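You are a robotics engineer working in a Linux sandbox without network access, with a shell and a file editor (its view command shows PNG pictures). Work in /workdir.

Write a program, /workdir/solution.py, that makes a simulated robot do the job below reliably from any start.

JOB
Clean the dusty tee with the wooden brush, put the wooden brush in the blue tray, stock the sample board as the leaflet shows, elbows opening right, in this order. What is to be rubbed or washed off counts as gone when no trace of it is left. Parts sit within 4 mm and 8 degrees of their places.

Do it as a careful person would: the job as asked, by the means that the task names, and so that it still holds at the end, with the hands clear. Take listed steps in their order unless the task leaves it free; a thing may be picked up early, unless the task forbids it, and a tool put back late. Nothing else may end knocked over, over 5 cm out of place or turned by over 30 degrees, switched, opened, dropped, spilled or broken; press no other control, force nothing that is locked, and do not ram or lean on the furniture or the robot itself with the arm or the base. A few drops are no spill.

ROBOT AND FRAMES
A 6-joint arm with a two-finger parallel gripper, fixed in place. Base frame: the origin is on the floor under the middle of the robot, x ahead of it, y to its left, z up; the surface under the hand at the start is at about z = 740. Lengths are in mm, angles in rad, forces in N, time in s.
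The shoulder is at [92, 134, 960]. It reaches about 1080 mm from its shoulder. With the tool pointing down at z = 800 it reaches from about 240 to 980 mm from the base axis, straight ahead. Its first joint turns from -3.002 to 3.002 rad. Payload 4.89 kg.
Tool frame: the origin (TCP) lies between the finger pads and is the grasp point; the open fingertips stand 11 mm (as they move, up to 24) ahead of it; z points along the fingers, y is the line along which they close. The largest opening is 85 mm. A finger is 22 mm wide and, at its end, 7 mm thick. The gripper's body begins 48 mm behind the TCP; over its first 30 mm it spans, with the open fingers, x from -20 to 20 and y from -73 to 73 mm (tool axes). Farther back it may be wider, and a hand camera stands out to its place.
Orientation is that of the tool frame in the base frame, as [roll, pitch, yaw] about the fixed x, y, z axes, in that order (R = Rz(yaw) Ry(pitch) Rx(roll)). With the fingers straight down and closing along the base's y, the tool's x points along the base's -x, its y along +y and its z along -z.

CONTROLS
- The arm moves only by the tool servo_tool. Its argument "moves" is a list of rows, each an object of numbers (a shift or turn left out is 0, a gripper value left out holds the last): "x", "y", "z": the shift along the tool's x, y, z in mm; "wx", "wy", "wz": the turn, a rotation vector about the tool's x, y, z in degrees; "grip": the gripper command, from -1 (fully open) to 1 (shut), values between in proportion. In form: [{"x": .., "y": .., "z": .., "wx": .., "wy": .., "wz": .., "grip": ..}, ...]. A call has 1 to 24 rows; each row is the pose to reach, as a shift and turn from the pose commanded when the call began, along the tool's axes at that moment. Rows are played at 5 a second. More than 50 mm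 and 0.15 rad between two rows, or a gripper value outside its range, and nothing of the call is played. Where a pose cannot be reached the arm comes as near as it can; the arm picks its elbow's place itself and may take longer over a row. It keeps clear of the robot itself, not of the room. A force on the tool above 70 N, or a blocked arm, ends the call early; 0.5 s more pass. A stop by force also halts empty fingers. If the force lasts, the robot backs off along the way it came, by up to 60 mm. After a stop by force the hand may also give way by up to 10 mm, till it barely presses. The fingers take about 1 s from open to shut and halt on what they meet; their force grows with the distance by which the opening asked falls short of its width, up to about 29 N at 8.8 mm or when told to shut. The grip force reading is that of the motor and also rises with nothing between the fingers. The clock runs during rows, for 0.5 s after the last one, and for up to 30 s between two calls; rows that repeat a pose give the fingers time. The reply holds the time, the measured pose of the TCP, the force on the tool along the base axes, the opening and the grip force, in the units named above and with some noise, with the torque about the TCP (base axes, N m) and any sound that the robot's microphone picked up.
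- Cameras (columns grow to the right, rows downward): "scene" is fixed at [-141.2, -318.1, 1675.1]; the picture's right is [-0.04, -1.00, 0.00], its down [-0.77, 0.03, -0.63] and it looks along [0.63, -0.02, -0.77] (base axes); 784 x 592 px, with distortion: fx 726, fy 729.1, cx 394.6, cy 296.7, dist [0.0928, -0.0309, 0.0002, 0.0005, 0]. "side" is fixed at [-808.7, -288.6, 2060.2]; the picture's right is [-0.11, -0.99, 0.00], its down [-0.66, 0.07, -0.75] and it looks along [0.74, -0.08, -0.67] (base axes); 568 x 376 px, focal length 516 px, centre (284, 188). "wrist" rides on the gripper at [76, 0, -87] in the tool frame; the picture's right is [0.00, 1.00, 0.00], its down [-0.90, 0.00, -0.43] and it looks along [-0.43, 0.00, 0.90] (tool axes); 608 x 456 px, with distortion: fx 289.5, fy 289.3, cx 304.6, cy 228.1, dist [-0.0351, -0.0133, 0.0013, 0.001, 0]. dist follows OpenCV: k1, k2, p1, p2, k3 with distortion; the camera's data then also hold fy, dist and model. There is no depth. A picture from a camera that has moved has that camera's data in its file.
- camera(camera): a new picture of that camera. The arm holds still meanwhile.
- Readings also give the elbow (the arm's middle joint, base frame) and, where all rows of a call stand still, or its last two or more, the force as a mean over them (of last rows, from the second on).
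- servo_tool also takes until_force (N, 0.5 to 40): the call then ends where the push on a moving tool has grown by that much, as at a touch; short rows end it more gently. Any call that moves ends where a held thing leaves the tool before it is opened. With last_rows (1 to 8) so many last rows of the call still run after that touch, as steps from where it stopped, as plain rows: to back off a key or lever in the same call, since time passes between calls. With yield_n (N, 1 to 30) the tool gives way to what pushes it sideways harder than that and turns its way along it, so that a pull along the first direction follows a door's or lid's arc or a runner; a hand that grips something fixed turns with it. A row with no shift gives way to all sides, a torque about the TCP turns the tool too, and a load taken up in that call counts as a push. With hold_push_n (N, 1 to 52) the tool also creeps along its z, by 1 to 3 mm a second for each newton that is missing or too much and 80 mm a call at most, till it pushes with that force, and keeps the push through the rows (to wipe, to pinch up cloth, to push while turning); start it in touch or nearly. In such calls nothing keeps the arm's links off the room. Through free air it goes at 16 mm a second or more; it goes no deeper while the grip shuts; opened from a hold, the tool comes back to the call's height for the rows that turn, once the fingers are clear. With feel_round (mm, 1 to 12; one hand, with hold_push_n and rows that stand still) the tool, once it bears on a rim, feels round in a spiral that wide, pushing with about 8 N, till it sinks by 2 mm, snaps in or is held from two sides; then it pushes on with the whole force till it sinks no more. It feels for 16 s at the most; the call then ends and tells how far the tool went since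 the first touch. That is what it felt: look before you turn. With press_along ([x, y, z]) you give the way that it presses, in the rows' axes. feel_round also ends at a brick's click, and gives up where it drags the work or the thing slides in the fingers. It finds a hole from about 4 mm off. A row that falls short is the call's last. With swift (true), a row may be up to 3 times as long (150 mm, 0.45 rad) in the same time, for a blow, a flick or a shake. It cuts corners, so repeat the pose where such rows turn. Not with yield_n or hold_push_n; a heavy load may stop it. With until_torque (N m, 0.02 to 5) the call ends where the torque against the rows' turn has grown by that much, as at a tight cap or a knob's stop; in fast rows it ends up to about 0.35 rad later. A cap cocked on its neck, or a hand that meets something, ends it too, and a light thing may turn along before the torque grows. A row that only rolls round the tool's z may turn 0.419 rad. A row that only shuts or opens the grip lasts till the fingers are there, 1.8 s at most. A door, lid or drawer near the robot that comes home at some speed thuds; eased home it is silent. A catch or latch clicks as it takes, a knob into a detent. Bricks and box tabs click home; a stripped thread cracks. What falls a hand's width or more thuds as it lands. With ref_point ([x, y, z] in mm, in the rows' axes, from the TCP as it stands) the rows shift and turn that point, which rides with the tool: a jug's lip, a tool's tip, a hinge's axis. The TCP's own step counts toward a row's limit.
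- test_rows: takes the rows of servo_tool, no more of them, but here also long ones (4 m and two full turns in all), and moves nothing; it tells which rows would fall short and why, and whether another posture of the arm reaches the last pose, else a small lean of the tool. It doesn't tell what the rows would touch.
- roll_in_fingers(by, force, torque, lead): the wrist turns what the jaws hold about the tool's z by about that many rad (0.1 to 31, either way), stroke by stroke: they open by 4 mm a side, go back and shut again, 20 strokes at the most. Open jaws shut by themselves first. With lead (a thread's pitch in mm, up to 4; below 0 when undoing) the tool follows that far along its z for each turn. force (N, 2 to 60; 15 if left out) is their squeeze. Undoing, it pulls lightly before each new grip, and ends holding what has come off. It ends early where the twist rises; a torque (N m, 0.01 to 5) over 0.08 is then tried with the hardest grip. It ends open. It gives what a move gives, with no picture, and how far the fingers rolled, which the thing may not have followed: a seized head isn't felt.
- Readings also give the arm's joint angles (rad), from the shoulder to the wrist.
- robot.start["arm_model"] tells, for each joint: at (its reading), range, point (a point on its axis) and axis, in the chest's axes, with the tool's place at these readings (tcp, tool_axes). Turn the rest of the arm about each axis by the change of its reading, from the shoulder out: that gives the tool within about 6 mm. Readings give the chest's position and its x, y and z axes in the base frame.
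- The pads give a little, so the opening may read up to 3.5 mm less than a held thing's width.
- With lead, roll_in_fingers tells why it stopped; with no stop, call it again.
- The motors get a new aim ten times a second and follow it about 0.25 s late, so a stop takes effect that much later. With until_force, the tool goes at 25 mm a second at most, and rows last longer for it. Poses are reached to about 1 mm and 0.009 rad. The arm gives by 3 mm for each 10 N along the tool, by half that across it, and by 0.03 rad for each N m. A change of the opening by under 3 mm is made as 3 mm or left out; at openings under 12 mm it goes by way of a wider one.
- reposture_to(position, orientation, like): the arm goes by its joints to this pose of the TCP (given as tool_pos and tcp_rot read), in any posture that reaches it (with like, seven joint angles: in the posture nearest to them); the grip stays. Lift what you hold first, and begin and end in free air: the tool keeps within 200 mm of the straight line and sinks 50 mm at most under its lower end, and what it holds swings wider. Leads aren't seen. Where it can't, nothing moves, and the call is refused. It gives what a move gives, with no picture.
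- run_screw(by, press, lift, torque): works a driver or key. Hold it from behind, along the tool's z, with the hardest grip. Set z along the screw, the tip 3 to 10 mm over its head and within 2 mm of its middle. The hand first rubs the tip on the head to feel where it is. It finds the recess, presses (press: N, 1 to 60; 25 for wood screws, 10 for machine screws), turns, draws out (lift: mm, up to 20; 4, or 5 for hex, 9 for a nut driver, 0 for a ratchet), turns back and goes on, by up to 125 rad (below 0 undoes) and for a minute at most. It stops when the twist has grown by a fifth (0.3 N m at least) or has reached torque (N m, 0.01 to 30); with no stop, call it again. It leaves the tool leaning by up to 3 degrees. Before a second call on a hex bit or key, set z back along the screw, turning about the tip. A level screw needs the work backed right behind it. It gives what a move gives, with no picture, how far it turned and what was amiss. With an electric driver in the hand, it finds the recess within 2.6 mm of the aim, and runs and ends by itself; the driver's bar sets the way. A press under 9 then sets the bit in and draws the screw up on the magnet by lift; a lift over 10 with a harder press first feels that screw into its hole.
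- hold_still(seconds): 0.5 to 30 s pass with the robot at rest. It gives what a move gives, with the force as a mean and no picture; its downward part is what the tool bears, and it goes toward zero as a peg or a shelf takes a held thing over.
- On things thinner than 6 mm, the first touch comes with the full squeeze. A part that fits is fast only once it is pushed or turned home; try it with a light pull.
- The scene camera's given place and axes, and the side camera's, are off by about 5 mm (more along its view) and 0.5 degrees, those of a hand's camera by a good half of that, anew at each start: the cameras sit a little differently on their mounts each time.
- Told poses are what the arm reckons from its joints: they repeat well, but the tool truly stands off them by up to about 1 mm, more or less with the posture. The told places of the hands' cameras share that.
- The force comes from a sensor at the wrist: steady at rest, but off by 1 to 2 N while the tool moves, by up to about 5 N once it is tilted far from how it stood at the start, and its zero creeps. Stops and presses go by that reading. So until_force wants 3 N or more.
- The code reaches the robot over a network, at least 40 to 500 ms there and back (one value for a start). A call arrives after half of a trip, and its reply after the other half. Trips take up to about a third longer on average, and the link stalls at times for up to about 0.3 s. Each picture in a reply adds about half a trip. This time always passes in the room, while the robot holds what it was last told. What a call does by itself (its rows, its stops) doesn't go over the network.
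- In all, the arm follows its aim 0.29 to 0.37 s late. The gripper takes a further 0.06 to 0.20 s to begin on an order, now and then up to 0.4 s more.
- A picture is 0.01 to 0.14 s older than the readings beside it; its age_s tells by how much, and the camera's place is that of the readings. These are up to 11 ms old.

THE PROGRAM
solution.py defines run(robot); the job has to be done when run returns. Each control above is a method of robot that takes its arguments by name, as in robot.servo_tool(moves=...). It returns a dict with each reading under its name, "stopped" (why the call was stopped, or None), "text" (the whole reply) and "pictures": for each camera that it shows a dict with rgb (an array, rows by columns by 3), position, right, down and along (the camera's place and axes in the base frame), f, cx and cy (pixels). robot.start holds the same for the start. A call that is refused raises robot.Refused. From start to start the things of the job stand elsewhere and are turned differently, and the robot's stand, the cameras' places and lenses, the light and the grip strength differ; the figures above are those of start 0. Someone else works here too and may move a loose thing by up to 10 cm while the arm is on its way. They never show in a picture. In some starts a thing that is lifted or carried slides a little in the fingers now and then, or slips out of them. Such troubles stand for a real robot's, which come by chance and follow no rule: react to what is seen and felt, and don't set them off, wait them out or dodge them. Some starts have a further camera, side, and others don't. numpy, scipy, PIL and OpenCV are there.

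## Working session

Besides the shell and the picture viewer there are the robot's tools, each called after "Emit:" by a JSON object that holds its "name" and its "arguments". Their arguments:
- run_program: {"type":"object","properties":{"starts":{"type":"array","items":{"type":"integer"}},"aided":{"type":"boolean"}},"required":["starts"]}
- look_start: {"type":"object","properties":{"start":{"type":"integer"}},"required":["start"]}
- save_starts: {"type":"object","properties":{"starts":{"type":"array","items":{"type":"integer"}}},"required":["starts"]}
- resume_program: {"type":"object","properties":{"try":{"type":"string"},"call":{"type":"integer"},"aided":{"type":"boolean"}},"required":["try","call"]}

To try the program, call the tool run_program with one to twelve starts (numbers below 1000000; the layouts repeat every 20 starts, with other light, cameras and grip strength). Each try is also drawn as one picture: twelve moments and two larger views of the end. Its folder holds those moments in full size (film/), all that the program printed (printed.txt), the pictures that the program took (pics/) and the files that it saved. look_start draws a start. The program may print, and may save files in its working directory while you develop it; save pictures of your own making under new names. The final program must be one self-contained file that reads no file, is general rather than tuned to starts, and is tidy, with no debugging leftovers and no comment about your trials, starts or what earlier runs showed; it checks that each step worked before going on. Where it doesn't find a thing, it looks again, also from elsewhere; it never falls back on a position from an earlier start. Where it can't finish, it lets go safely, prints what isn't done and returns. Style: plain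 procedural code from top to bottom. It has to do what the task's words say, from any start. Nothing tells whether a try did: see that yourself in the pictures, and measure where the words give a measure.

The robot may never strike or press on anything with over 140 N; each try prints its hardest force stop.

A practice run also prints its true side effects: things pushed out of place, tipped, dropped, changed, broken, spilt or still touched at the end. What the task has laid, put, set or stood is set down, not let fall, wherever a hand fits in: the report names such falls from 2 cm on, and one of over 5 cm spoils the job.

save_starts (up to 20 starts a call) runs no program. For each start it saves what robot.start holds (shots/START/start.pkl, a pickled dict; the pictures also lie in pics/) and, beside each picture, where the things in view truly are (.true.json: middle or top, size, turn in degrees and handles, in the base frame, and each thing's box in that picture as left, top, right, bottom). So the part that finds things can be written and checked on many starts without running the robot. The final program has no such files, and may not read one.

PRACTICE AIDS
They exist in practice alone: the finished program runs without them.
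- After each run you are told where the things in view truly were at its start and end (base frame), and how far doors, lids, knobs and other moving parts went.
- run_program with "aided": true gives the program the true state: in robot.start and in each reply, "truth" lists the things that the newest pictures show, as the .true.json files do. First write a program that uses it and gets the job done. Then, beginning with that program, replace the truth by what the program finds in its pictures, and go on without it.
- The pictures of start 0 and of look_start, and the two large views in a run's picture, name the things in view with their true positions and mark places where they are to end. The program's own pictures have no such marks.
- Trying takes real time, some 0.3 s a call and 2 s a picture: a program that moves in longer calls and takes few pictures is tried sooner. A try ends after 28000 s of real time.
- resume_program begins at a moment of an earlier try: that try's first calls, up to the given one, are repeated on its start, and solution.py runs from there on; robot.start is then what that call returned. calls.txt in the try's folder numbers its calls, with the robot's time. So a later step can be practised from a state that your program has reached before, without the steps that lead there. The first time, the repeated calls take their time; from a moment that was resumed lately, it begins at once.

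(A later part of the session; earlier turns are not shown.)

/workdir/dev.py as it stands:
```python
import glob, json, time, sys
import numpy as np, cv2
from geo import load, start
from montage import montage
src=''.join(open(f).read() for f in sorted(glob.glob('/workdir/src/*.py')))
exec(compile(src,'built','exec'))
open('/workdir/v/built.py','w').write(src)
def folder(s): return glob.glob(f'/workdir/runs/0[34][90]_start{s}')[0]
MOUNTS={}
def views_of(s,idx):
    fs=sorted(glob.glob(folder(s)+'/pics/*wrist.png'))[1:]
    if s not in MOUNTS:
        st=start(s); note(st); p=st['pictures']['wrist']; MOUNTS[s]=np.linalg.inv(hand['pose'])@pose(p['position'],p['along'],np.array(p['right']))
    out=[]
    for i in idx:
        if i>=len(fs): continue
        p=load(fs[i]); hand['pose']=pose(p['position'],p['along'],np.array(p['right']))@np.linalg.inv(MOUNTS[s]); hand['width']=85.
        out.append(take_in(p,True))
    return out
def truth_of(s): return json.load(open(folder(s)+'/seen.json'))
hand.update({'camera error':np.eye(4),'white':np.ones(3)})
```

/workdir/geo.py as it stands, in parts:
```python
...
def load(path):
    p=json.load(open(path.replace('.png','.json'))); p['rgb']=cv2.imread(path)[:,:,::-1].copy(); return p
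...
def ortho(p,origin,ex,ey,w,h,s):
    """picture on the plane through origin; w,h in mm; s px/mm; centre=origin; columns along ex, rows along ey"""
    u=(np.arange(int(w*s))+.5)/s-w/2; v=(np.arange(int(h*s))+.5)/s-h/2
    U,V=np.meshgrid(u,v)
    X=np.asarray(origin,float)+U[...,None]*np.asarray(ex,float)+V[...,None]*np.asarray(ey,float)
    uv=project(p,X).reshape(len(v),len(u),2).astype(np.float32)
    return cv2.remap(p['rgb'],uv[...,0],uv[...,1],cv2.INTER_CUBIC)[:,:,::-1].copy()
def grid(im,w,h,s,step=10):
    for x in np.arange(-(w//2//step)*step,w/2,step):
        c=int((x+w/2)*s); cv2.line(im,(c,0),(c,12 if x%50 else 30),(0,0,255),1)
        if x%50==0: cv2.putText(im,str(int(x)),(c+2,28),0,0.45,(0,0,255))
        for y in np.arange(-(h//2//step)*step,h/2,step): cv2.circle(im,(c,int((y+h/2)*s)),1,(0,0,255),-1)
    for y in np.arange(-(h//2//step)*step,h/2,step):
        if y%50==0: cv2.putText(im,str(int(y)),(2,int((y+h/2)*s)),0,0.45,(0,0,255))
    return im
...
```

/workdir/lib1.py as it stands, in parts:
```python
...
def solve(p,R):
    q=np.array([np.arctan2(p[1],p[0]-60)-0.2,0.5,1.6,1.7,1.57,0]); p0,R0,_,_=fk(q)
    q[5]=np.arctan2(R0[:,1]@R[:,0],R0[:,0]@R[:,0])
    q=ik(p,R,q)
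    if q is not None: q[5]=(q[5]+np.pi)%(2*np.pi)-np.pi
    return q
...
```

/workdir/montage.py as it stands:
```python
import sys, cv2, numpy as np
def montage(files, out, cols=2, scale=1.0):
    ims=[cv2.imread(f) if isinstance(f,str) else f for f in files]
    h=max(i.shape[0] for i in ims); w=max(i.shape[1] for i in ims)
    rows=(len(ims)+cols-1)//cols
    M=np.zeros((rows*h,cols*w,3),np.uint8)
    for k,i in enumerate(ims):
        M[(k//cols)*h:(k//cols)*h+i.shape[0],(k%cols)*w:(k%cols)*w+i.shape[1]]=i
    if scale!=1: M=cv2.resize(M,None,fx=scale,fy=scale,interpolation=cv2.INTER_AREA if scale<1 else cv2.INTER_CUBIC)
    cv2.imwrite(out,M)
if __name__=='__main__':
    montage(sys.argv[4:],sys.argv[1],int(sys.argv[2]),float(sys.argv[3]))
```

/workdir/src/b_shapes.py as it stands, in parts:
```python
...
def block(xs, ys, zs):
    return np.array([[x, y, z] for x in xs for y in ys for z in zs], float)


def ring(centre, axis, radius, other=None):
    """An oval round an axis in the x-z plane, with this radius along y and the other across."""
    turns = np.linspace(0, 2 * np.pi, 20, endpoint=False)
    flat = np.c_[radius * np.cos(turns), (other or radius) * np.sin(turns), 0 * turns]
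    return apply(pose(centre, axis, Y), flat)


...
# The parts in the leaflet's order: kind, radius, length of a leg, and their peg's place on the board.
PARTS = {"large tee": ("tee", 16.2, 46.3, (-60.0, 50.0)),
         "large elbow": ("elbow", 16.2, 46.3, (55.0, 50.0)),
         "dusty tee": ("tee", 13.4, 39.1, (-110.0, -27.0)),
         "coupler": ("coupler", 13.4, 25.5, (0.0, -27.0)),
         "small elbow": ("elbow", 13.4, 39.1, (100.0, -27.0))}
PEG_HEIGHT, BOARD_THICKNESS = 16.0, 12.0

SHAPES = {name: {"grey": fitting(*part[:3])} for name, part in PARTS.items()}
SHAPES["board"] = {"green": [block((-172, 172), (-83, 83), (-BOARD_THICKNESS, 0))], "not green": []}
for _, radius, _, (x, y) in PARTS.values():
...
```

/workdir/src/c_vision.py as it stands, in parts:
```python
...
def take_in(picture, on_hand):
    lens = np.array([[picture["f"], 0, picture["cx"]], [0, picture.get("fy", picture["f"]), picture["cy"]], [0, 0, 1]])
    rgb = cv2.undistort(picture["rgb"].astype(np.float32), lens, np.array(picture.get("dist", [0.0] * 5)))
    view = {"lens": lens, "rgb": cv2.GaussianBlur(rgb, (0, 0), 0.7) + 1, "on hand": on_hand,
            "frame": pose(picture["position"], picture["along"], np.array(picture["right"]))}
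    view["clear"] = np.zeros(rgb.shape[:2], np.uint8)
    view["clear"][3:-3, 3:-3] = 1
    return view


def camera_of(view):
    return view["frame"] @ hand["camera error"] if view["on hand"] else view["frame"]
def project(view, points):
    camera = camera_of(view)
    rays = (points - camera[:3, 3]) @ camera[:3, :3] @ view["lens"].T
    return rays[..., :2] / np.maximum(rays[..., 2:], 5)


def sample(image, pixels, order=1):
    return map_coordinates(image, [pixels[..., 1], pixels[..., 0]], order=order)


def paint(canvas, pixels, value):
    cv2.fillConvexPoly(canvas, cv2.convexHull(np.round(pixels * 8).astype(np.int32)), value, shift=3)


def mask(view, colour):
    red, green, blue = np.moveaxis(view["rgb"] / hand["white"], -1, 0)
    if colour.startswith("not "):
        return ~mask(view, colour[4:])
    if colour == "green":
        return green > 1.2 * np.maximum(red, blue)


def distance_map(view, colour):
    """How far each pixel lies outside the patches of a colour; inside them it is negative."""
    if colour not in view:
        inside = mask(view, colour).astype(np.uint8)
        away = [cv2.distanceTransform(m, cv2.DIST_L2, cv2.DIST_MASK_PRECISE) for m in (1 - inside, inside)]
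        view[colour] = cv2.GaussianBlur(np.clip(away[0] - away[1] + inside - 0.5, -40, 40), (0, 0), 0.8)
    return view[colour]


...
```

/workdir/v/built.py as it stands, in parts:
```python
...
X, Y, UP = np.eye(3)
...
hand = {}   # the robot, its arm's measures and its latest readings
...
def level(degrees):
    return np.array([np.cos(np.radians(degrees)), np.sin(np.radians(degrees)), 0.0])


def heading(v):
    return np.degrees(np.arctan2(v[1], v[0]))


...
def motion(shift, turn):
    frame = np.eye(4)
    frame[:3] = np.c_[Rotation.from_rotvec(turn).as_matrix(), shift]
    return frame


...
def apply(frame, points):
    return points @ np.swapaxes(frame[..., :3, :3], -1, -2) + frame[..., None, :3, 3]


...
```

```bash
cd /workdir && cat > t2.py <<'E'
from dev import *
import pickle
res=pickle.load(open('v/board0.pkl','rb'))
S=list(range(0,20)); V={s:views_of(s,[6,7,8,9]) for s in S}
for s in S:
    for w in V[s]: w['clear'][265:]=0; distance_map(w,'green'); w['not green']=-w['green']; del w['rgb']
# g: pegs x5,y5, r small,r large,height, label dy small, dy large, half w, half h, slab hx, hy
g=np.array([-60,55,-110,0,100, 50,50,-27,-27,-27, 10.4,13.2,16, 31.4,34.2,44,10,172,83,1.5])
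def pcs(g):
    out=[]
    for k in range(5):
        x,y=g[k],g[5+k]; r=g[11] if k<2 else g[10]; dy=g[14] if k<2 else g[13]
        out+=[np.vstack([ring([x,y,z],UP,r-l) for z,l in ((0,0),(g[12]-g[19],0),(g[12],g[19]))]),block((x-g[15],x+g[15]),(y-dy-g[16],y-dy+g[16]),[0])]
    return out,[block((-g[17],g[17]),(-g[18],g[18]),(-12,0))]
def outl(pieces,frame,view):
    res=[]; canvas=np.zeros_like(view['clear'])
    for p in pieces: paint(canvas,project(view,apply(frame,p)),1)
    rim=view['clear']&(1-cv2.erode(canvas,np.ones((3,3)))); base=0
    for p in pieces:
        px=project(view,apply(frame,p)); o=cv2.convexHull(px.astype(np.float32),returnPoints=False).ravel(); o=np.r_[o,o[0]]
        way=np.r_[0,np.cumsum(np.linalg.norm(np.diff(p[o],axis=0),axis=1))]; t=np.interp(np.arange(1,way[-1],3),way,np.arange(len(o))); i=t.astype(int)
        res.append(np.c_[o[i]+base,o[i+1]+base,t-i]); base+=len(p)
    res=np.vstack(res); return res[sample(rim,project(view,apply(frame,pts(np.vstack(pieces),res))),0)>0]
def pts(P,r): return P[r[:,0].astype(int)]*(1-r[:,2:])+P[r[:,1].astype(int)]*r[:,2:]
x={s:np.zeros(12) for s in S}
for it in range(8):
    A=np.zeros((len(g),len(g))); b=np.zeros(len(g)); keep={}
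    Ps=[[np.vstack(q) for q in pcs(g+np.eye(len(g)+1,len(g),-1)[k]*.05)] for k in range(len(g)+1)]
    for s in S:
        B0,E0=res[s]
        def setup(x): hand['camera error']=E0@motion(x[3:6],x[6:9]/200); return B0@motion([x[0],x[1],0],UP*x[2]/200)
        F=setup(x[s]); O=[(w,c,outl(pcs(g)[c],F,w)) for w in V[s] for c in (0,1)]
        def f(x,P,parts=False):
            F=setup(x); r=[sample(w[('not green','green')[c]],project(w,apply(F,pts(P[c],o))))-(x[10] if c else np.where(o[:,0]%64<60,x[11],x[9])) for w,c,o in O]
            return r if parts else np.concatenate(r)
        e=f(x[s],Ps[0]); W=1/(1+(e/.5)**2)
        Jx=np.stack([(f(x[s]+np.eye(12)[k]*.05,Ps[0])-e)/.05 for k in range(12)],1); Jg=np.stack([(f(x[s],Ps[k+1])-e)/.05 for k in range(len(g))],1)
        H=np.linalg.inv(Jx.T@(Jx*W[:,None])+np.eye(12)*.1); C=Jg.T@(Jx*W[:,None]); bx=Jx.T@(e*W)
        A+=Jg.T@(Jg*W[:,None])-C@H@C.T; b+=Jg.T@(e*W)-C@H@bx; keep[s]=(H,C,bx)
        if it==7:
            F=setup(x[s]); M=MOUNTS[s]@hand['camera error']; print(s,F[:2,3].round(1),round(heading(F[:3,0]),2),'mount',M[:3,3].round(1),'grow',x[s][9:].round(2),'mad',[float(np.median(abs(r)).round(2)) for r in f(x[s],Ps[0],True)])
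    dg=-np.linalg.solve(A+np.eye(len(g)),b); g=g+dg
    for s in S: H,C,bx=keep[s]; x[s]-=H@(bx+C.T@dg)
print(g.round(2))
E
time python t2.py
```

```text
0 [ 626.3 -416.1] -135.15 mount [ 75.7  -3.9 -85.4] grow [-0.44  0.06  1.23] mad [0.33, 0.08, 0.29, 0.16, 0.24, 0.28, 0.27, 0.46]
1 [ 699.1 -414.7] -135.43 mount [ 71.9   0.3 -79.6] grow [-0.93  0.37  0.52] mad [0.23, 0.2, 0.27, 0.17, 0.28, 0.24, 0.21, 0.4]
2 [ 697.6 -273.7] -135.2 mount [ 72.7  -0.  -79.5] grow [ 0.08 -0.27  1.71] mad [0.31, 0.25, 0.28, 0.15, 0.26, 0.18, 0.34, 0.3]
3 [ 697.8 -344.7] -135.24 mount [ 76.5  -0.6 -84.6] grow [-0.89  0.48  0.65] mad [0.3, 0.22, 0.26, 0.28, 0.23, 0.14, 0.29, 0.38]
4 [ 627.2 -414.7] -134.99 mount [ 78.2  -0.9 -86. ] grow [-0.78  0.21  0.87] mad [0.23, 0.16, 0.26, 0.21, 0.26, 0.16, 0.25, 0.35]
5 [ 698. -273.] -135.34 mount [ 76.2   3.5 -81.5] grow [-0.3  -0.15  1.4 ] mad [0.27, 0.22, 0.28, 0.21, 0.29, 0.21, 0.29, 0.5]
6 [ 732.9 -380. ] -135.37 mount [ 77.4  -1.  -84. ] grow [-0.65  0.22  0.91] mad [0.32, 0.31, 0.22, 0.16, 0.23, 0.23, 0.29, 0.57]
7 [ 627.5 -414.1] -135.02 mount [ 77.9   0.5 -87.7] grow [-0.42  0.02  1.14] mad [0.24, 0.32, 0.22, 0.19, 0.24, 0.23, 0.26, 0.42]
8 [ 733.8 -309.6] -134.99 mount [ 74.1  -0.5 -87.7] grow [-0.45  0.02  1.25] mad [0.3, 0.17, 0.24, 0.15, 0.19, 0.19, 0.17, 0.22]
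9 [ 698.4 -415.1] -134.9 mount [ 75.2   0.6 -85.6] grow [-0.47  0.07  1.1 ] mad [0.29, 0.32, 0.22, 0.14, 0.19, 0.19, 0.27, 0.29]
10 [ 663. -238.] -134.75 mount [ 72.1   0.3 -83.8] grow [-0.79  0.21  0.79] mad [0.28, 0.15, 0.24, 0.13, 0.21, 0.28, 0.34, 0.2]
11 [ 734.6 -450.1] -135.02 mount [ 77.9  -1.1 -85.4] grow [-0.85  0.33  0.59] mad [0.31, 0.25, 0.25, 0.19, 0.23, 0.33, 0.29, 0.47]
12 [ 662.6 -451.6] -134.49 mount [ 76.8  -1.5 -83.8] grow [-0.53  0.18  1.21] mad [0.27, 0.2, 0.32, 0.16, 0.23, 0.28, 0.26, 0.34]
13 [ 733.5 -379.4] -135.22 mount [ 75.9   1.6 -83.5] grow [-0.67  0.13  0.93] mad [0.37, 0.32, 0.26, 0.16, 0.26, 0.27, 0.32, 0.52]
14 [ 591.3 -379.7] -135.55 mount [ 77.2  -0.8 -84.7] grow [-0.89  0.29  0.77] mad [0.34, 0.24, 0.28, 0.23, 0.27, 0.22, 0.27, 0.33]
15 [ 697.7 -275.3] -135.04 mount [ 78.1   1.7 -86.2] grow [-0.44  0.09  1.14] mad [0.29, 0.28, 0.24, 0.16, 0.26, 0.19, 0.33, 0.51]
16 [ 699.4 -343.6] -135.42 mount [ 72.7   1.7 -84.7] grow [-0.79  0.37  0.71] mad [0.32, 0.24, 0.24, 0.17, 0.24, 0.14, 0.3, 0.3]
17 [ 698.  -344.2] -135.08 mount [ 77.2   3.5 -80.4] grow [-0.41  0.01  1.21] mad [0.32, 0.3, 0.24, 0.12, 0.23, 0.22, 0.28, 0.59]
18 [ 593.2 -379.2] -134.91 mount [ 75.7  -0.  -85.1] grow [-0.46  0.13  1.3 ] mad [0.34, 0.34, 0.28, 0.21, 0.26, 0.33, 0.27, 0.44]
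19 [ 663.2 -379.7] -134.54 mount [ 76.4   0.7 -84.1] grow [-0.64  0.11  1.01] mad [0.36, 0.14, 0.27, 0.16, 0.28, 0.14, 0.31, 0.45]
[ -58.97   54.25 -108.3     0.18   98.65   49.53   49.52  -26.34  -26.26
  -26.23   11.4    13.38   20.17   30.61   30.54   43.33    9.91  171.1
   82.91    1.67]
real	0m7.980s
user	0m13.183s
sys	0m0.601s
```

```bash
cd /workdir && python - <<'E'
import re
s=open('src/b_shapes.py').read()
s=s.replace('(-60.0, 50.0)','(-59.0, 49.5)').replace('(55.0, 50.0)','(54.3, 49.5)').replace('(-110.0, -27.0)','(-108.3, -26.3)').replace('(0.0, -27.0)','(0.2, -26.3)').replace('(100.0, -27.0)','(98.7, -26.3)')
s=s.replace('PEG_HEIGHT, BOARD_THICKNESS = 16.0, 12.0','PEG_HEIGHT, BOARD_THICKNESS = 20.0, 12.0')
s=s[:s.index('SHAPES["board"] =')]+'''SHAPES["board"] = {"green": [block((-171, 171), (-83, 83), (-BOARD_THICKNESS, 0))], "not green": []}
for _, radius, _, (x, y) in PARTS.values():
    peg = [ring([x, y, z], UP, 0.76 * radius - less) for z, less in ((0, 0), (PEG_HEIGHT - 1.7, 0), (PEG_HEIGHT, 1.7))]
    SHAPES["board"]["not green"] += [np.vstack(peg), block((x - 43.3, x + 43.3), (y - 40.5, y - 20.7), [0])]
'''
open('src/b_shapes.py','w').write(s)
E
cat > t1.py <<'E'
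from dev import *
import pickle
res=pickle.load(open('v/board0.pkl','rb'))
def pc(c,W):
    c=c/W; a=np.log(c[:,0]/c[:,1]); b=np.log(c[:,2]/c[:,1]); return '(%4.2f %4.2f|%4.2f %4.2f|%3d)'%(*np.percentile(a,[5,95]),*np.percentile(b,[5,95]),np.median(c[:,1]))
def pix(v,P): 
    p=np.round(project(v,P)).astype(int); p=p[(p[:,0]>0)&(p[:,0]<600)&(p[:,1]>0)&(p[:,1]<260)]; return v['rgb'][p[:,1],p[:,0]]
rng=np.random.default_rng(0)
for s in range(20):
    B,E=res[s]; hand['camera error']=E; vs=views_of(s,range(22)); T=truth_of(s)
    L=np.array([[x+rng.uniform(-40,40),y-30.6+rng.uniform(-7,7),0] for *_,(x,y) in PARTS.values() for k in range(200)])
    c=np.vstack([pix(v,apply(B,L)) for v in vs[6:10]]); c=c[(c.max(1)<245)&(c.max(1)>100)]; W=np.exp(np.median(np.log(c/c[:,1:2]),0))
    t=T['large sample tee']; e=level(t['yaw']); n=np.cross(UP,e); P=np.array(t['centre'])-n*15+e*rng.uniform(-40,40,(500,1))+n*rng.uniform(-10,10,(500,1))
    part=np.vstack([pix(v,P) for v in vs[10:13]])
    t=T['wooden brush']; e=level(t['yaw']); n=np.cross(UP,e); P=np.array(t['centre'])+e*rng.uniform(-45,15,(300,1))+n*rng.uniform(-2,2,(300,1))
    han=np.vstack([pix(v,P) for v in vs[16:19]])
    P=apply(B,np.c_[rng.uniform(-170,170,900),rng.uniform(-260,-90,900),np.full(900,-12)]); c=np.vstack([pix(v,P) for v in vs[2:4]]); tab=c[c[:,0]/W[0]>1.25*c[:,2]/W[2]]
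    print(s,W.round(2),'part',pc(part,W),'handle',pc(han,W),'table',pc(tab,W))
E
time python t1.py
```

```text
0 [1.01 1.   0.96] part (-0.09 -0.04|0.06 0.12| 79) handle (0.03 0.06|-0.43 -0.23|189) table (0.13 0.22|-0.38 -0.23|134)
1 [1.07 1.   0.84] part (-0.06 -0.02|0.03 0.10| 66) handle (0.05 0.08|-0.49 -0.38|162) table (0.16 0.26|-0.37 -0.23|125)
2 [0.95 1.   0.96] part (-0.10 -0.04|0.04 0.11| 80) handle (0.05 0.07|-0.46 -0.38|205) table (0.13 0.23|-0.36 -0.21|158)
3 [1.06 1.   0.87] part (-0.07 -0.01|0.05 0.11| 66) handle (0.03 0.10|-0.45 -0.28|182) table (0.16 0.27|-0.35 -0.21|120)
4 [1.03 1.   0.92] part (-0.08 -0.02|0.04 0.10| 67) handle (0.04 0.07|-0.48 -0.32|165) table (0.14 0.24|-0.36 -0.22|122)
5 [0.99 1.   0.94] part (-0.10 -0.03|0.04 0.12| 75) handle (0.04 0.07|-0.46 -0.31|176) table (0.13 0.21|-0.36 -0.21|145)
6 [1.03 1.   0.88] part (-0.07 -0.02|0.06 0.10| 64) handle (0.04 0.07|-0.47 -0.31|176) table (0.15 0.25|-0.35 -0.22|135)
7 [1.02 1.   1.  ] part (-0.08 -0.03|0.06 0.12| 79) handle (0.04 0.07|-0.46 -0.31|176) table (0.14 0.24|-0.38 -0.23|125)
8 [1.01 1.   0.94] part (-0.09 -0.04|0.06 0.12| 75) handle (0.04 0.06|-0.41 -0.29|183) table (0.14 0.22|-0.36 -0.23|132)
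9 [1.02 1.   0.94] part (-0.08 -0.03|0.03 0.10| 82) handle (0.04 0.06|-0.47 -0.27|186) table (0.13 0.21|-0.38 -0.23|144)
10 [1.04 1.   0.89] part (-0.05 -0.01|0.03 0.07| 85) handle (0.03 0.06|-0.47 -0.28|187) table (0.12 0.25|-0.43 -0.29|138)
11 [1.04 1.   0.87] part (-0.06 -0.00|0.04 0.09| 84) handle (0.06 0.09|-0.52 -0.44|165) table (0.14 0.25|-0.41 -0.26|144)
12 [0.99 1.   0.94] part (-0.09 -0.05|0.05 0.11| 67) handle (0.05 0.09|-0.45 -0.31|178) table (0.14 0.23|-0.33 -0.20|126)
13 [1.02 1.   0.87] part (-0.06 -0.01|0.04 0.10| 87) handle (0.07 0.12|-0.48 -0.39|153) table (0.15 0.25|-0.37 -0.22|143)
14 [1.04 1.   0.93] part (-0.08 -0.03|0.06 0.11| 69) handle (0.04 0.07|-0.45 -0.30|176) table (0.14 0.23|-0.35 -0.21|121)
15 [1.02 1.   0.91] part (-0.07 -0.02|0.04 0.09| 79) handle (0.03 0.06|-0.43 -0.27|199) table (0.12 0.24|-0.39 -0.24|145)
16 [1.05 1.   0.86] part (-0.06 -0.02|0.03 0.10| 72) handle (0.04 0.08|-0.47 -0.33|184) table (0.15 0.26|-0.38 -0.24|134)
17 [1.02 1.   0.94] part (-0.08 -0.03|0.05 0.11| 78) handle (0.04 0.06|-0.42 -0.29|191) table (0.13 0.22|-0.38 -0.22|149)
18 [1.   1.   0.95] part (-0.07 -0.03|0.06 0.10| 85) handle (0.04 0.06|-0.44 -0.23|198) table (0.13 0.22|-0.39 -0.26|152)
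19 [1.01 1.   0.93] part (-0.07 -0.02|0.03 0.09| 80) handle (0.03 0.06|-0.44 -0.24|199) table (0.13 0.24|-0.39 -0.24|155)
real	0m7.791s
user	0m6.:00s
sys	0m1.220s
```

```bash
cd /workdir && python - <<'E'
s=open('src/c_vision.py').read()
a=s.index('def mask('); b=s.index('def distance_map')
s=s[:a]+'''def mask(view, colour):
    if colour.startswith("not "):
        return 1 - mask(view, colour[4:])
    rgb = view["rgb"] / hand["white"] + 5
    bright, red, blue = rgb[..., 1], np.log(rgb[..., 0] / rgb[..., 1]), np.log(rgb[..., 2] / rgb[..., 1])
    green = np.maximum(red, blue) < -0.15
    wood = (red - blue > 0.2) & (red > -0.36 * blue)
    plain = (red - blue < 0.17) & (red + blue > -0.2) & (blue < 0.3)
    dark = bright < 1.05 * np.median(np.r_[bright[green | wood], 130])
    found = {"green": green, "wood": wood, "blue": blue - red > 0.6, "plain": plain, "grey": plain & dark,
             "pale": plain & ~dark, "yellow": (blue < -0.2) & (red > -0.06) & ~wood}[colour]
    return cv2.morphologyEx(found.astype(np.uint8), cv2.MORPH_OPEN, np.ones((3, 3)))


'''+s[b:]
s=s.replace('inside = mask(view, colour).astype(np.uint8)','inside = mask(view, colour)').replace('(0, 0), 0.7) + 1,','(0, 0), 0.7),')
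s=s.replace('''    view["clear"][3:-3, 3:-3] = 1
''','''    view["clear"][3:-3, 3:-3] = 1
    for box in hand_boxes(hand["width"])[:9] if on_hand else []:
        grown = box + 2 * np.sign(box - box.mean(0))
        paint(view["clear"], project(view, apply(hand["pose"], grown)), 0)
''')
open('src/c_vision.py','w').write(s)
open('src/b_shapes.py','a').write('''

def fingertip(width):
    """How far the fingertips stand ahead of the TCP."""
    return np.sqrt(57 ** 2 - (width / 2 - 5) ** 2) - 33


def hand_boxes(width):
    """The hand in the tool frame: pads, fingers, knuckles, links, palm, body, socket, camera and wrist."""
    half, tip = width / 2, fingertip(width)
    finger = [block((-11, 11), (half, half + 7.5), (tip - 39, tip)),
              block((-11, 11), (half + 7, half + 14), (tip - 45, tip - 6)),
              block((-14, 14), (half + 5, half + 33), (tip - 60, tip - 42)),
              block((-19.5, 19.5), (half - 5, 62 + 0.16 * width), (-100, tip - 55))]
    return [box * [1, side, 1] for box in finger for side in (1, -1)] + [
        block((-19.5, 19.5), (-30, 30), (-100, -53)), block((-38, 38), (-40, 40), (-190, -85)),
        block((-53, -30), (-20, 20), (-125, -88)), block((65, 101), (-30, 30), (-122, -86)),
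        block((35, 90), (-25, 25), (-135, -112)), block((-55, 55), (-55, 55), (-260, -170))]
''')
E
cat > t1.py <<'E'
from dev import *
import pickle
res=pickle.load(open('v/board0.pkl','rb'))
def white(s,vs):
    rng=np.random.default_rng(0); B,E=res[s]
    L=np.array([[x+rng.uniform(-40,40),y-30.6+rng.uniform(-7,7),0] for *_,(x,y) in PARTS.values() for k in range(200)])
    p=np.round(project(vs[6],apply(B,L))).astype(int); c=vs[6]['rgb'][p[:,1],p[:,0]]; c=c[(c.max(1)<245)&(c.max(1)>100)]; return np.exp(np.median(np.log(c/c[:,1:2]),0))
ims=[]
for s,idx in ((1,[3,6,14,17]),(2,[1,5,10,15]),(11,[2,4,16,18]),(13,[3,9,13,16])):
    hand['camera error']=res[s][1]; vs=views_of(s,range(20)); hand['white']=white(s,vs)
    for i in idx:
        v=vs[i]; im=np.zeros_like(v['rgb'])
        for c,col in (('green',(0,140,0)),('wood',(30,70,120)),('blue',(255,0,0)),('grey',(255,0,255)),('pale',(255,255,255)),('yellow',(0,255,255))): im[mask(v,c)>0]=col
        im[v['clear']==0]=v['rgb'][v['clear']==0][:,::-1]; ims.append(im.astype(np.uint8))
montage(ims,'v/a.png',4,.8)
E
time python t1.py
```

```text
real	0m2.073s
user	0m2.174s
sys	0m0.277s
```

View /workdir/v/a.png

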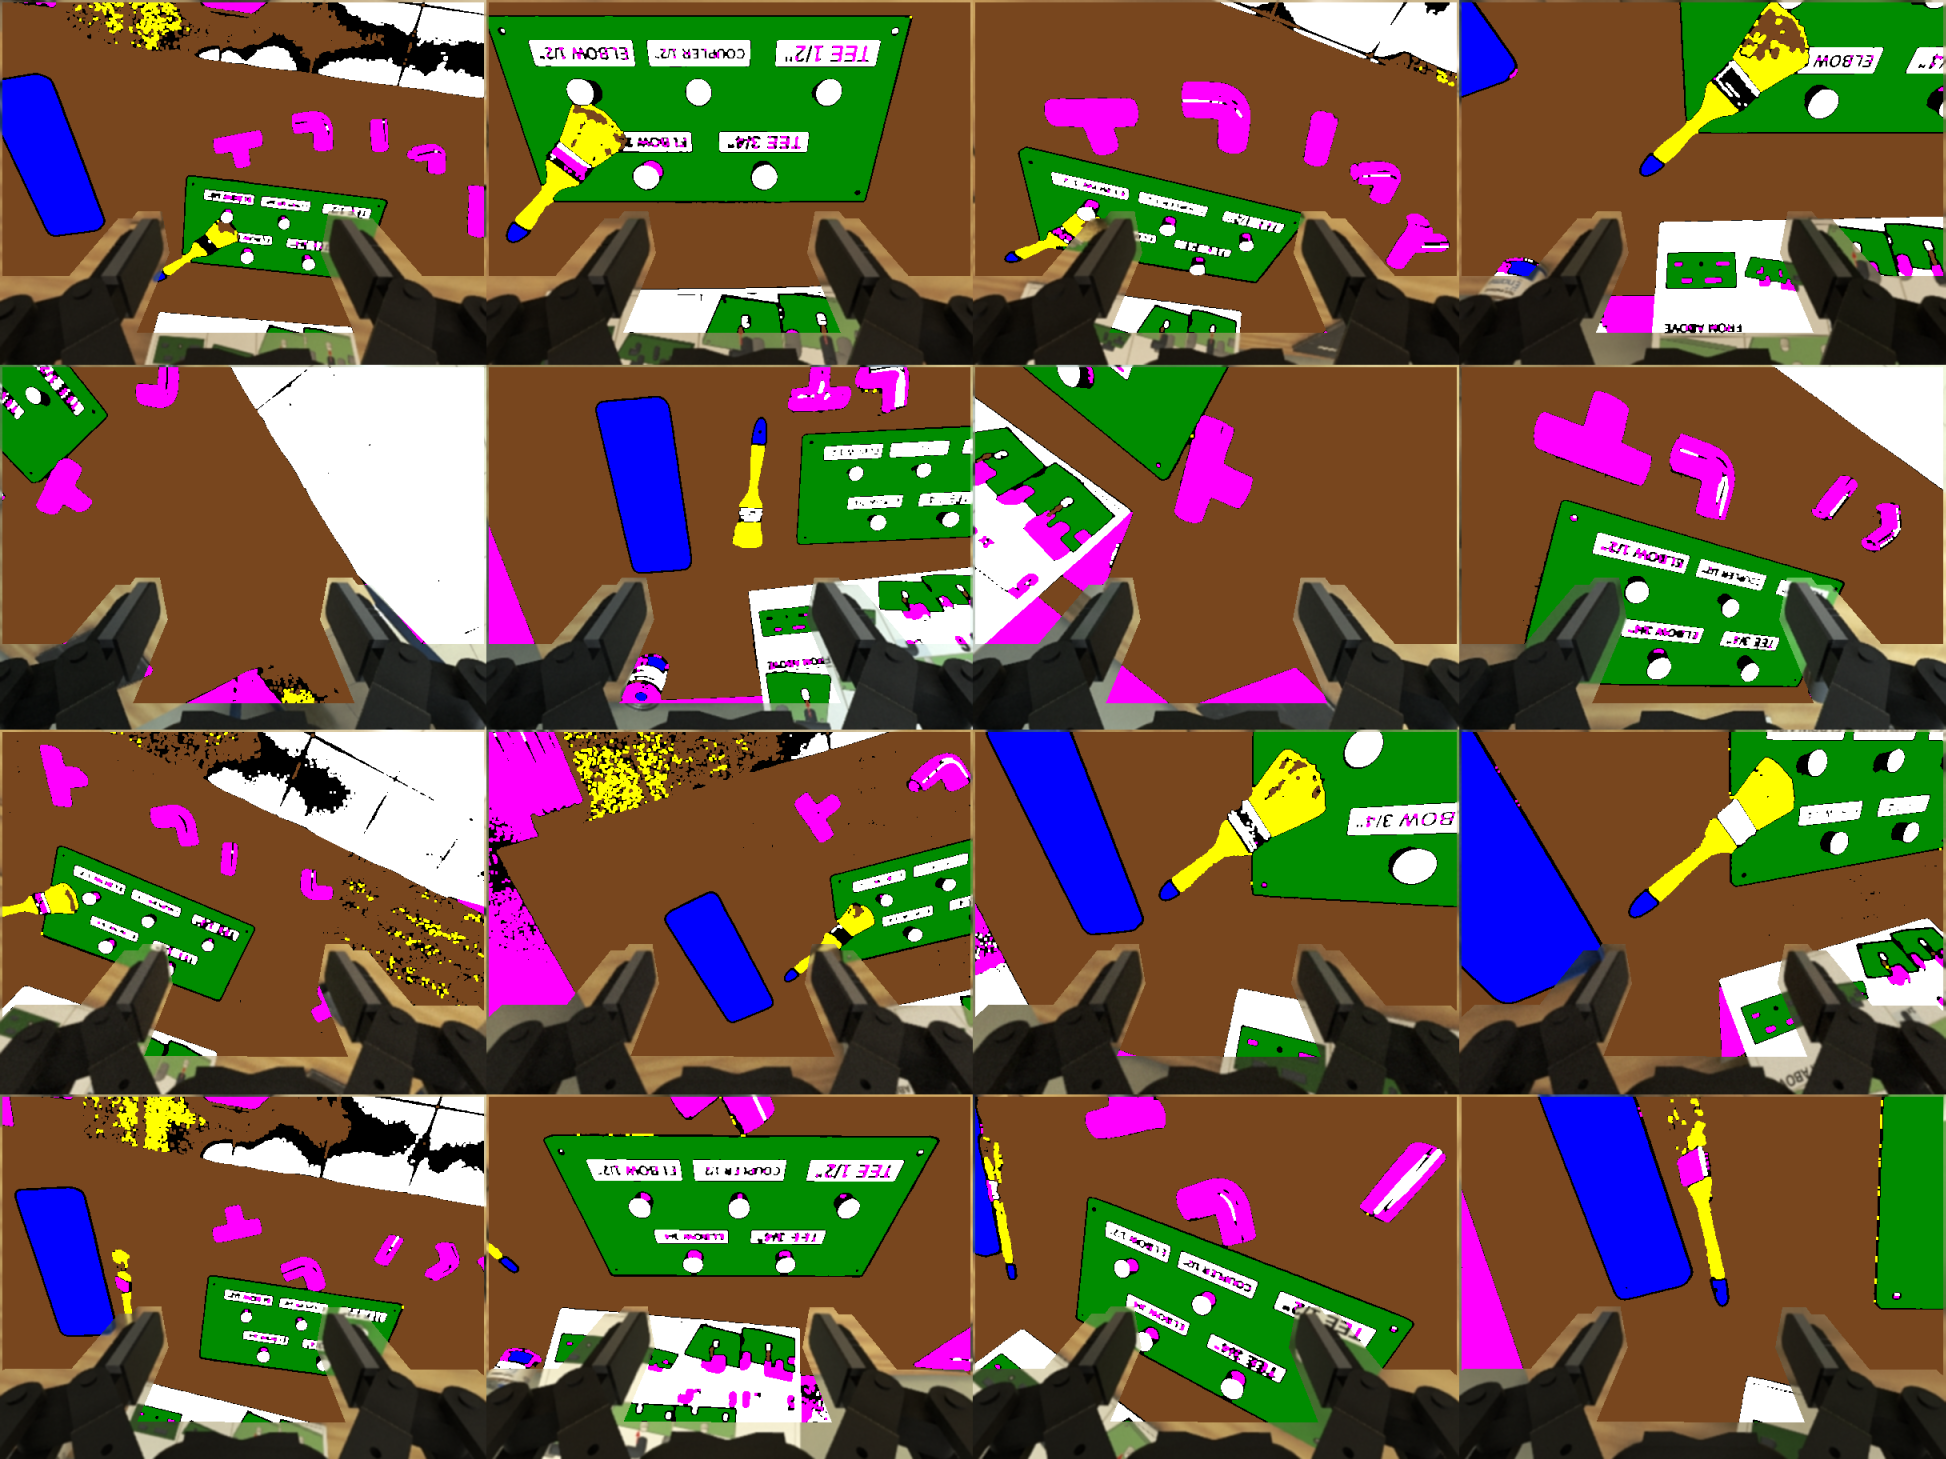

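```bash
cd /workdir && cat > t1.py <<'E'
from dev import *
import geo
print([(s,truth_of(s)['wooden brush']['tilt']) for s in range(20)])
ims=[]
for s in (2,10,8):
    t=truth_of(s)['wooden brush']; fs=sorted(glob.glob(folder(s)+'/pics/*wrist.png'))[1:]; e=level(t['yaw'])
    ims.append(geo.grid(geo.ortho(load(fs[17]),t['centre'],e,np.cross(e,UP),220,70,6),220,70,6))
row=[]
for s,i in ((0,14),(3,14),(9,14)):
    t=truth_of(s)['large sample elbow']; fs=sorted(glob.glob(folder(s)+'/pics/*wrist.png'))[1:]; e=level(t['yaw'])
    row.append(geo.grid(geo.ortho(load(fs[i]),t['centre'],e,np.cross(e,UP),72,70,6),72,70,6))
ims.append(np.hstack(row))
montage(ims,'v/a.png',1)
E
python t1.py
```

```text
[(0, 21), (1, 1), (2, 11), (3, 10), (4, 7), (5, 31), (6, 9), (7, 6), (8, 8), (9, 14), (10, 11), (11, 7), (12, 0), (13, 37), (14, 3), (15, 1), (16, 2), (17, 3), (18, 1), (19, 3)]
```

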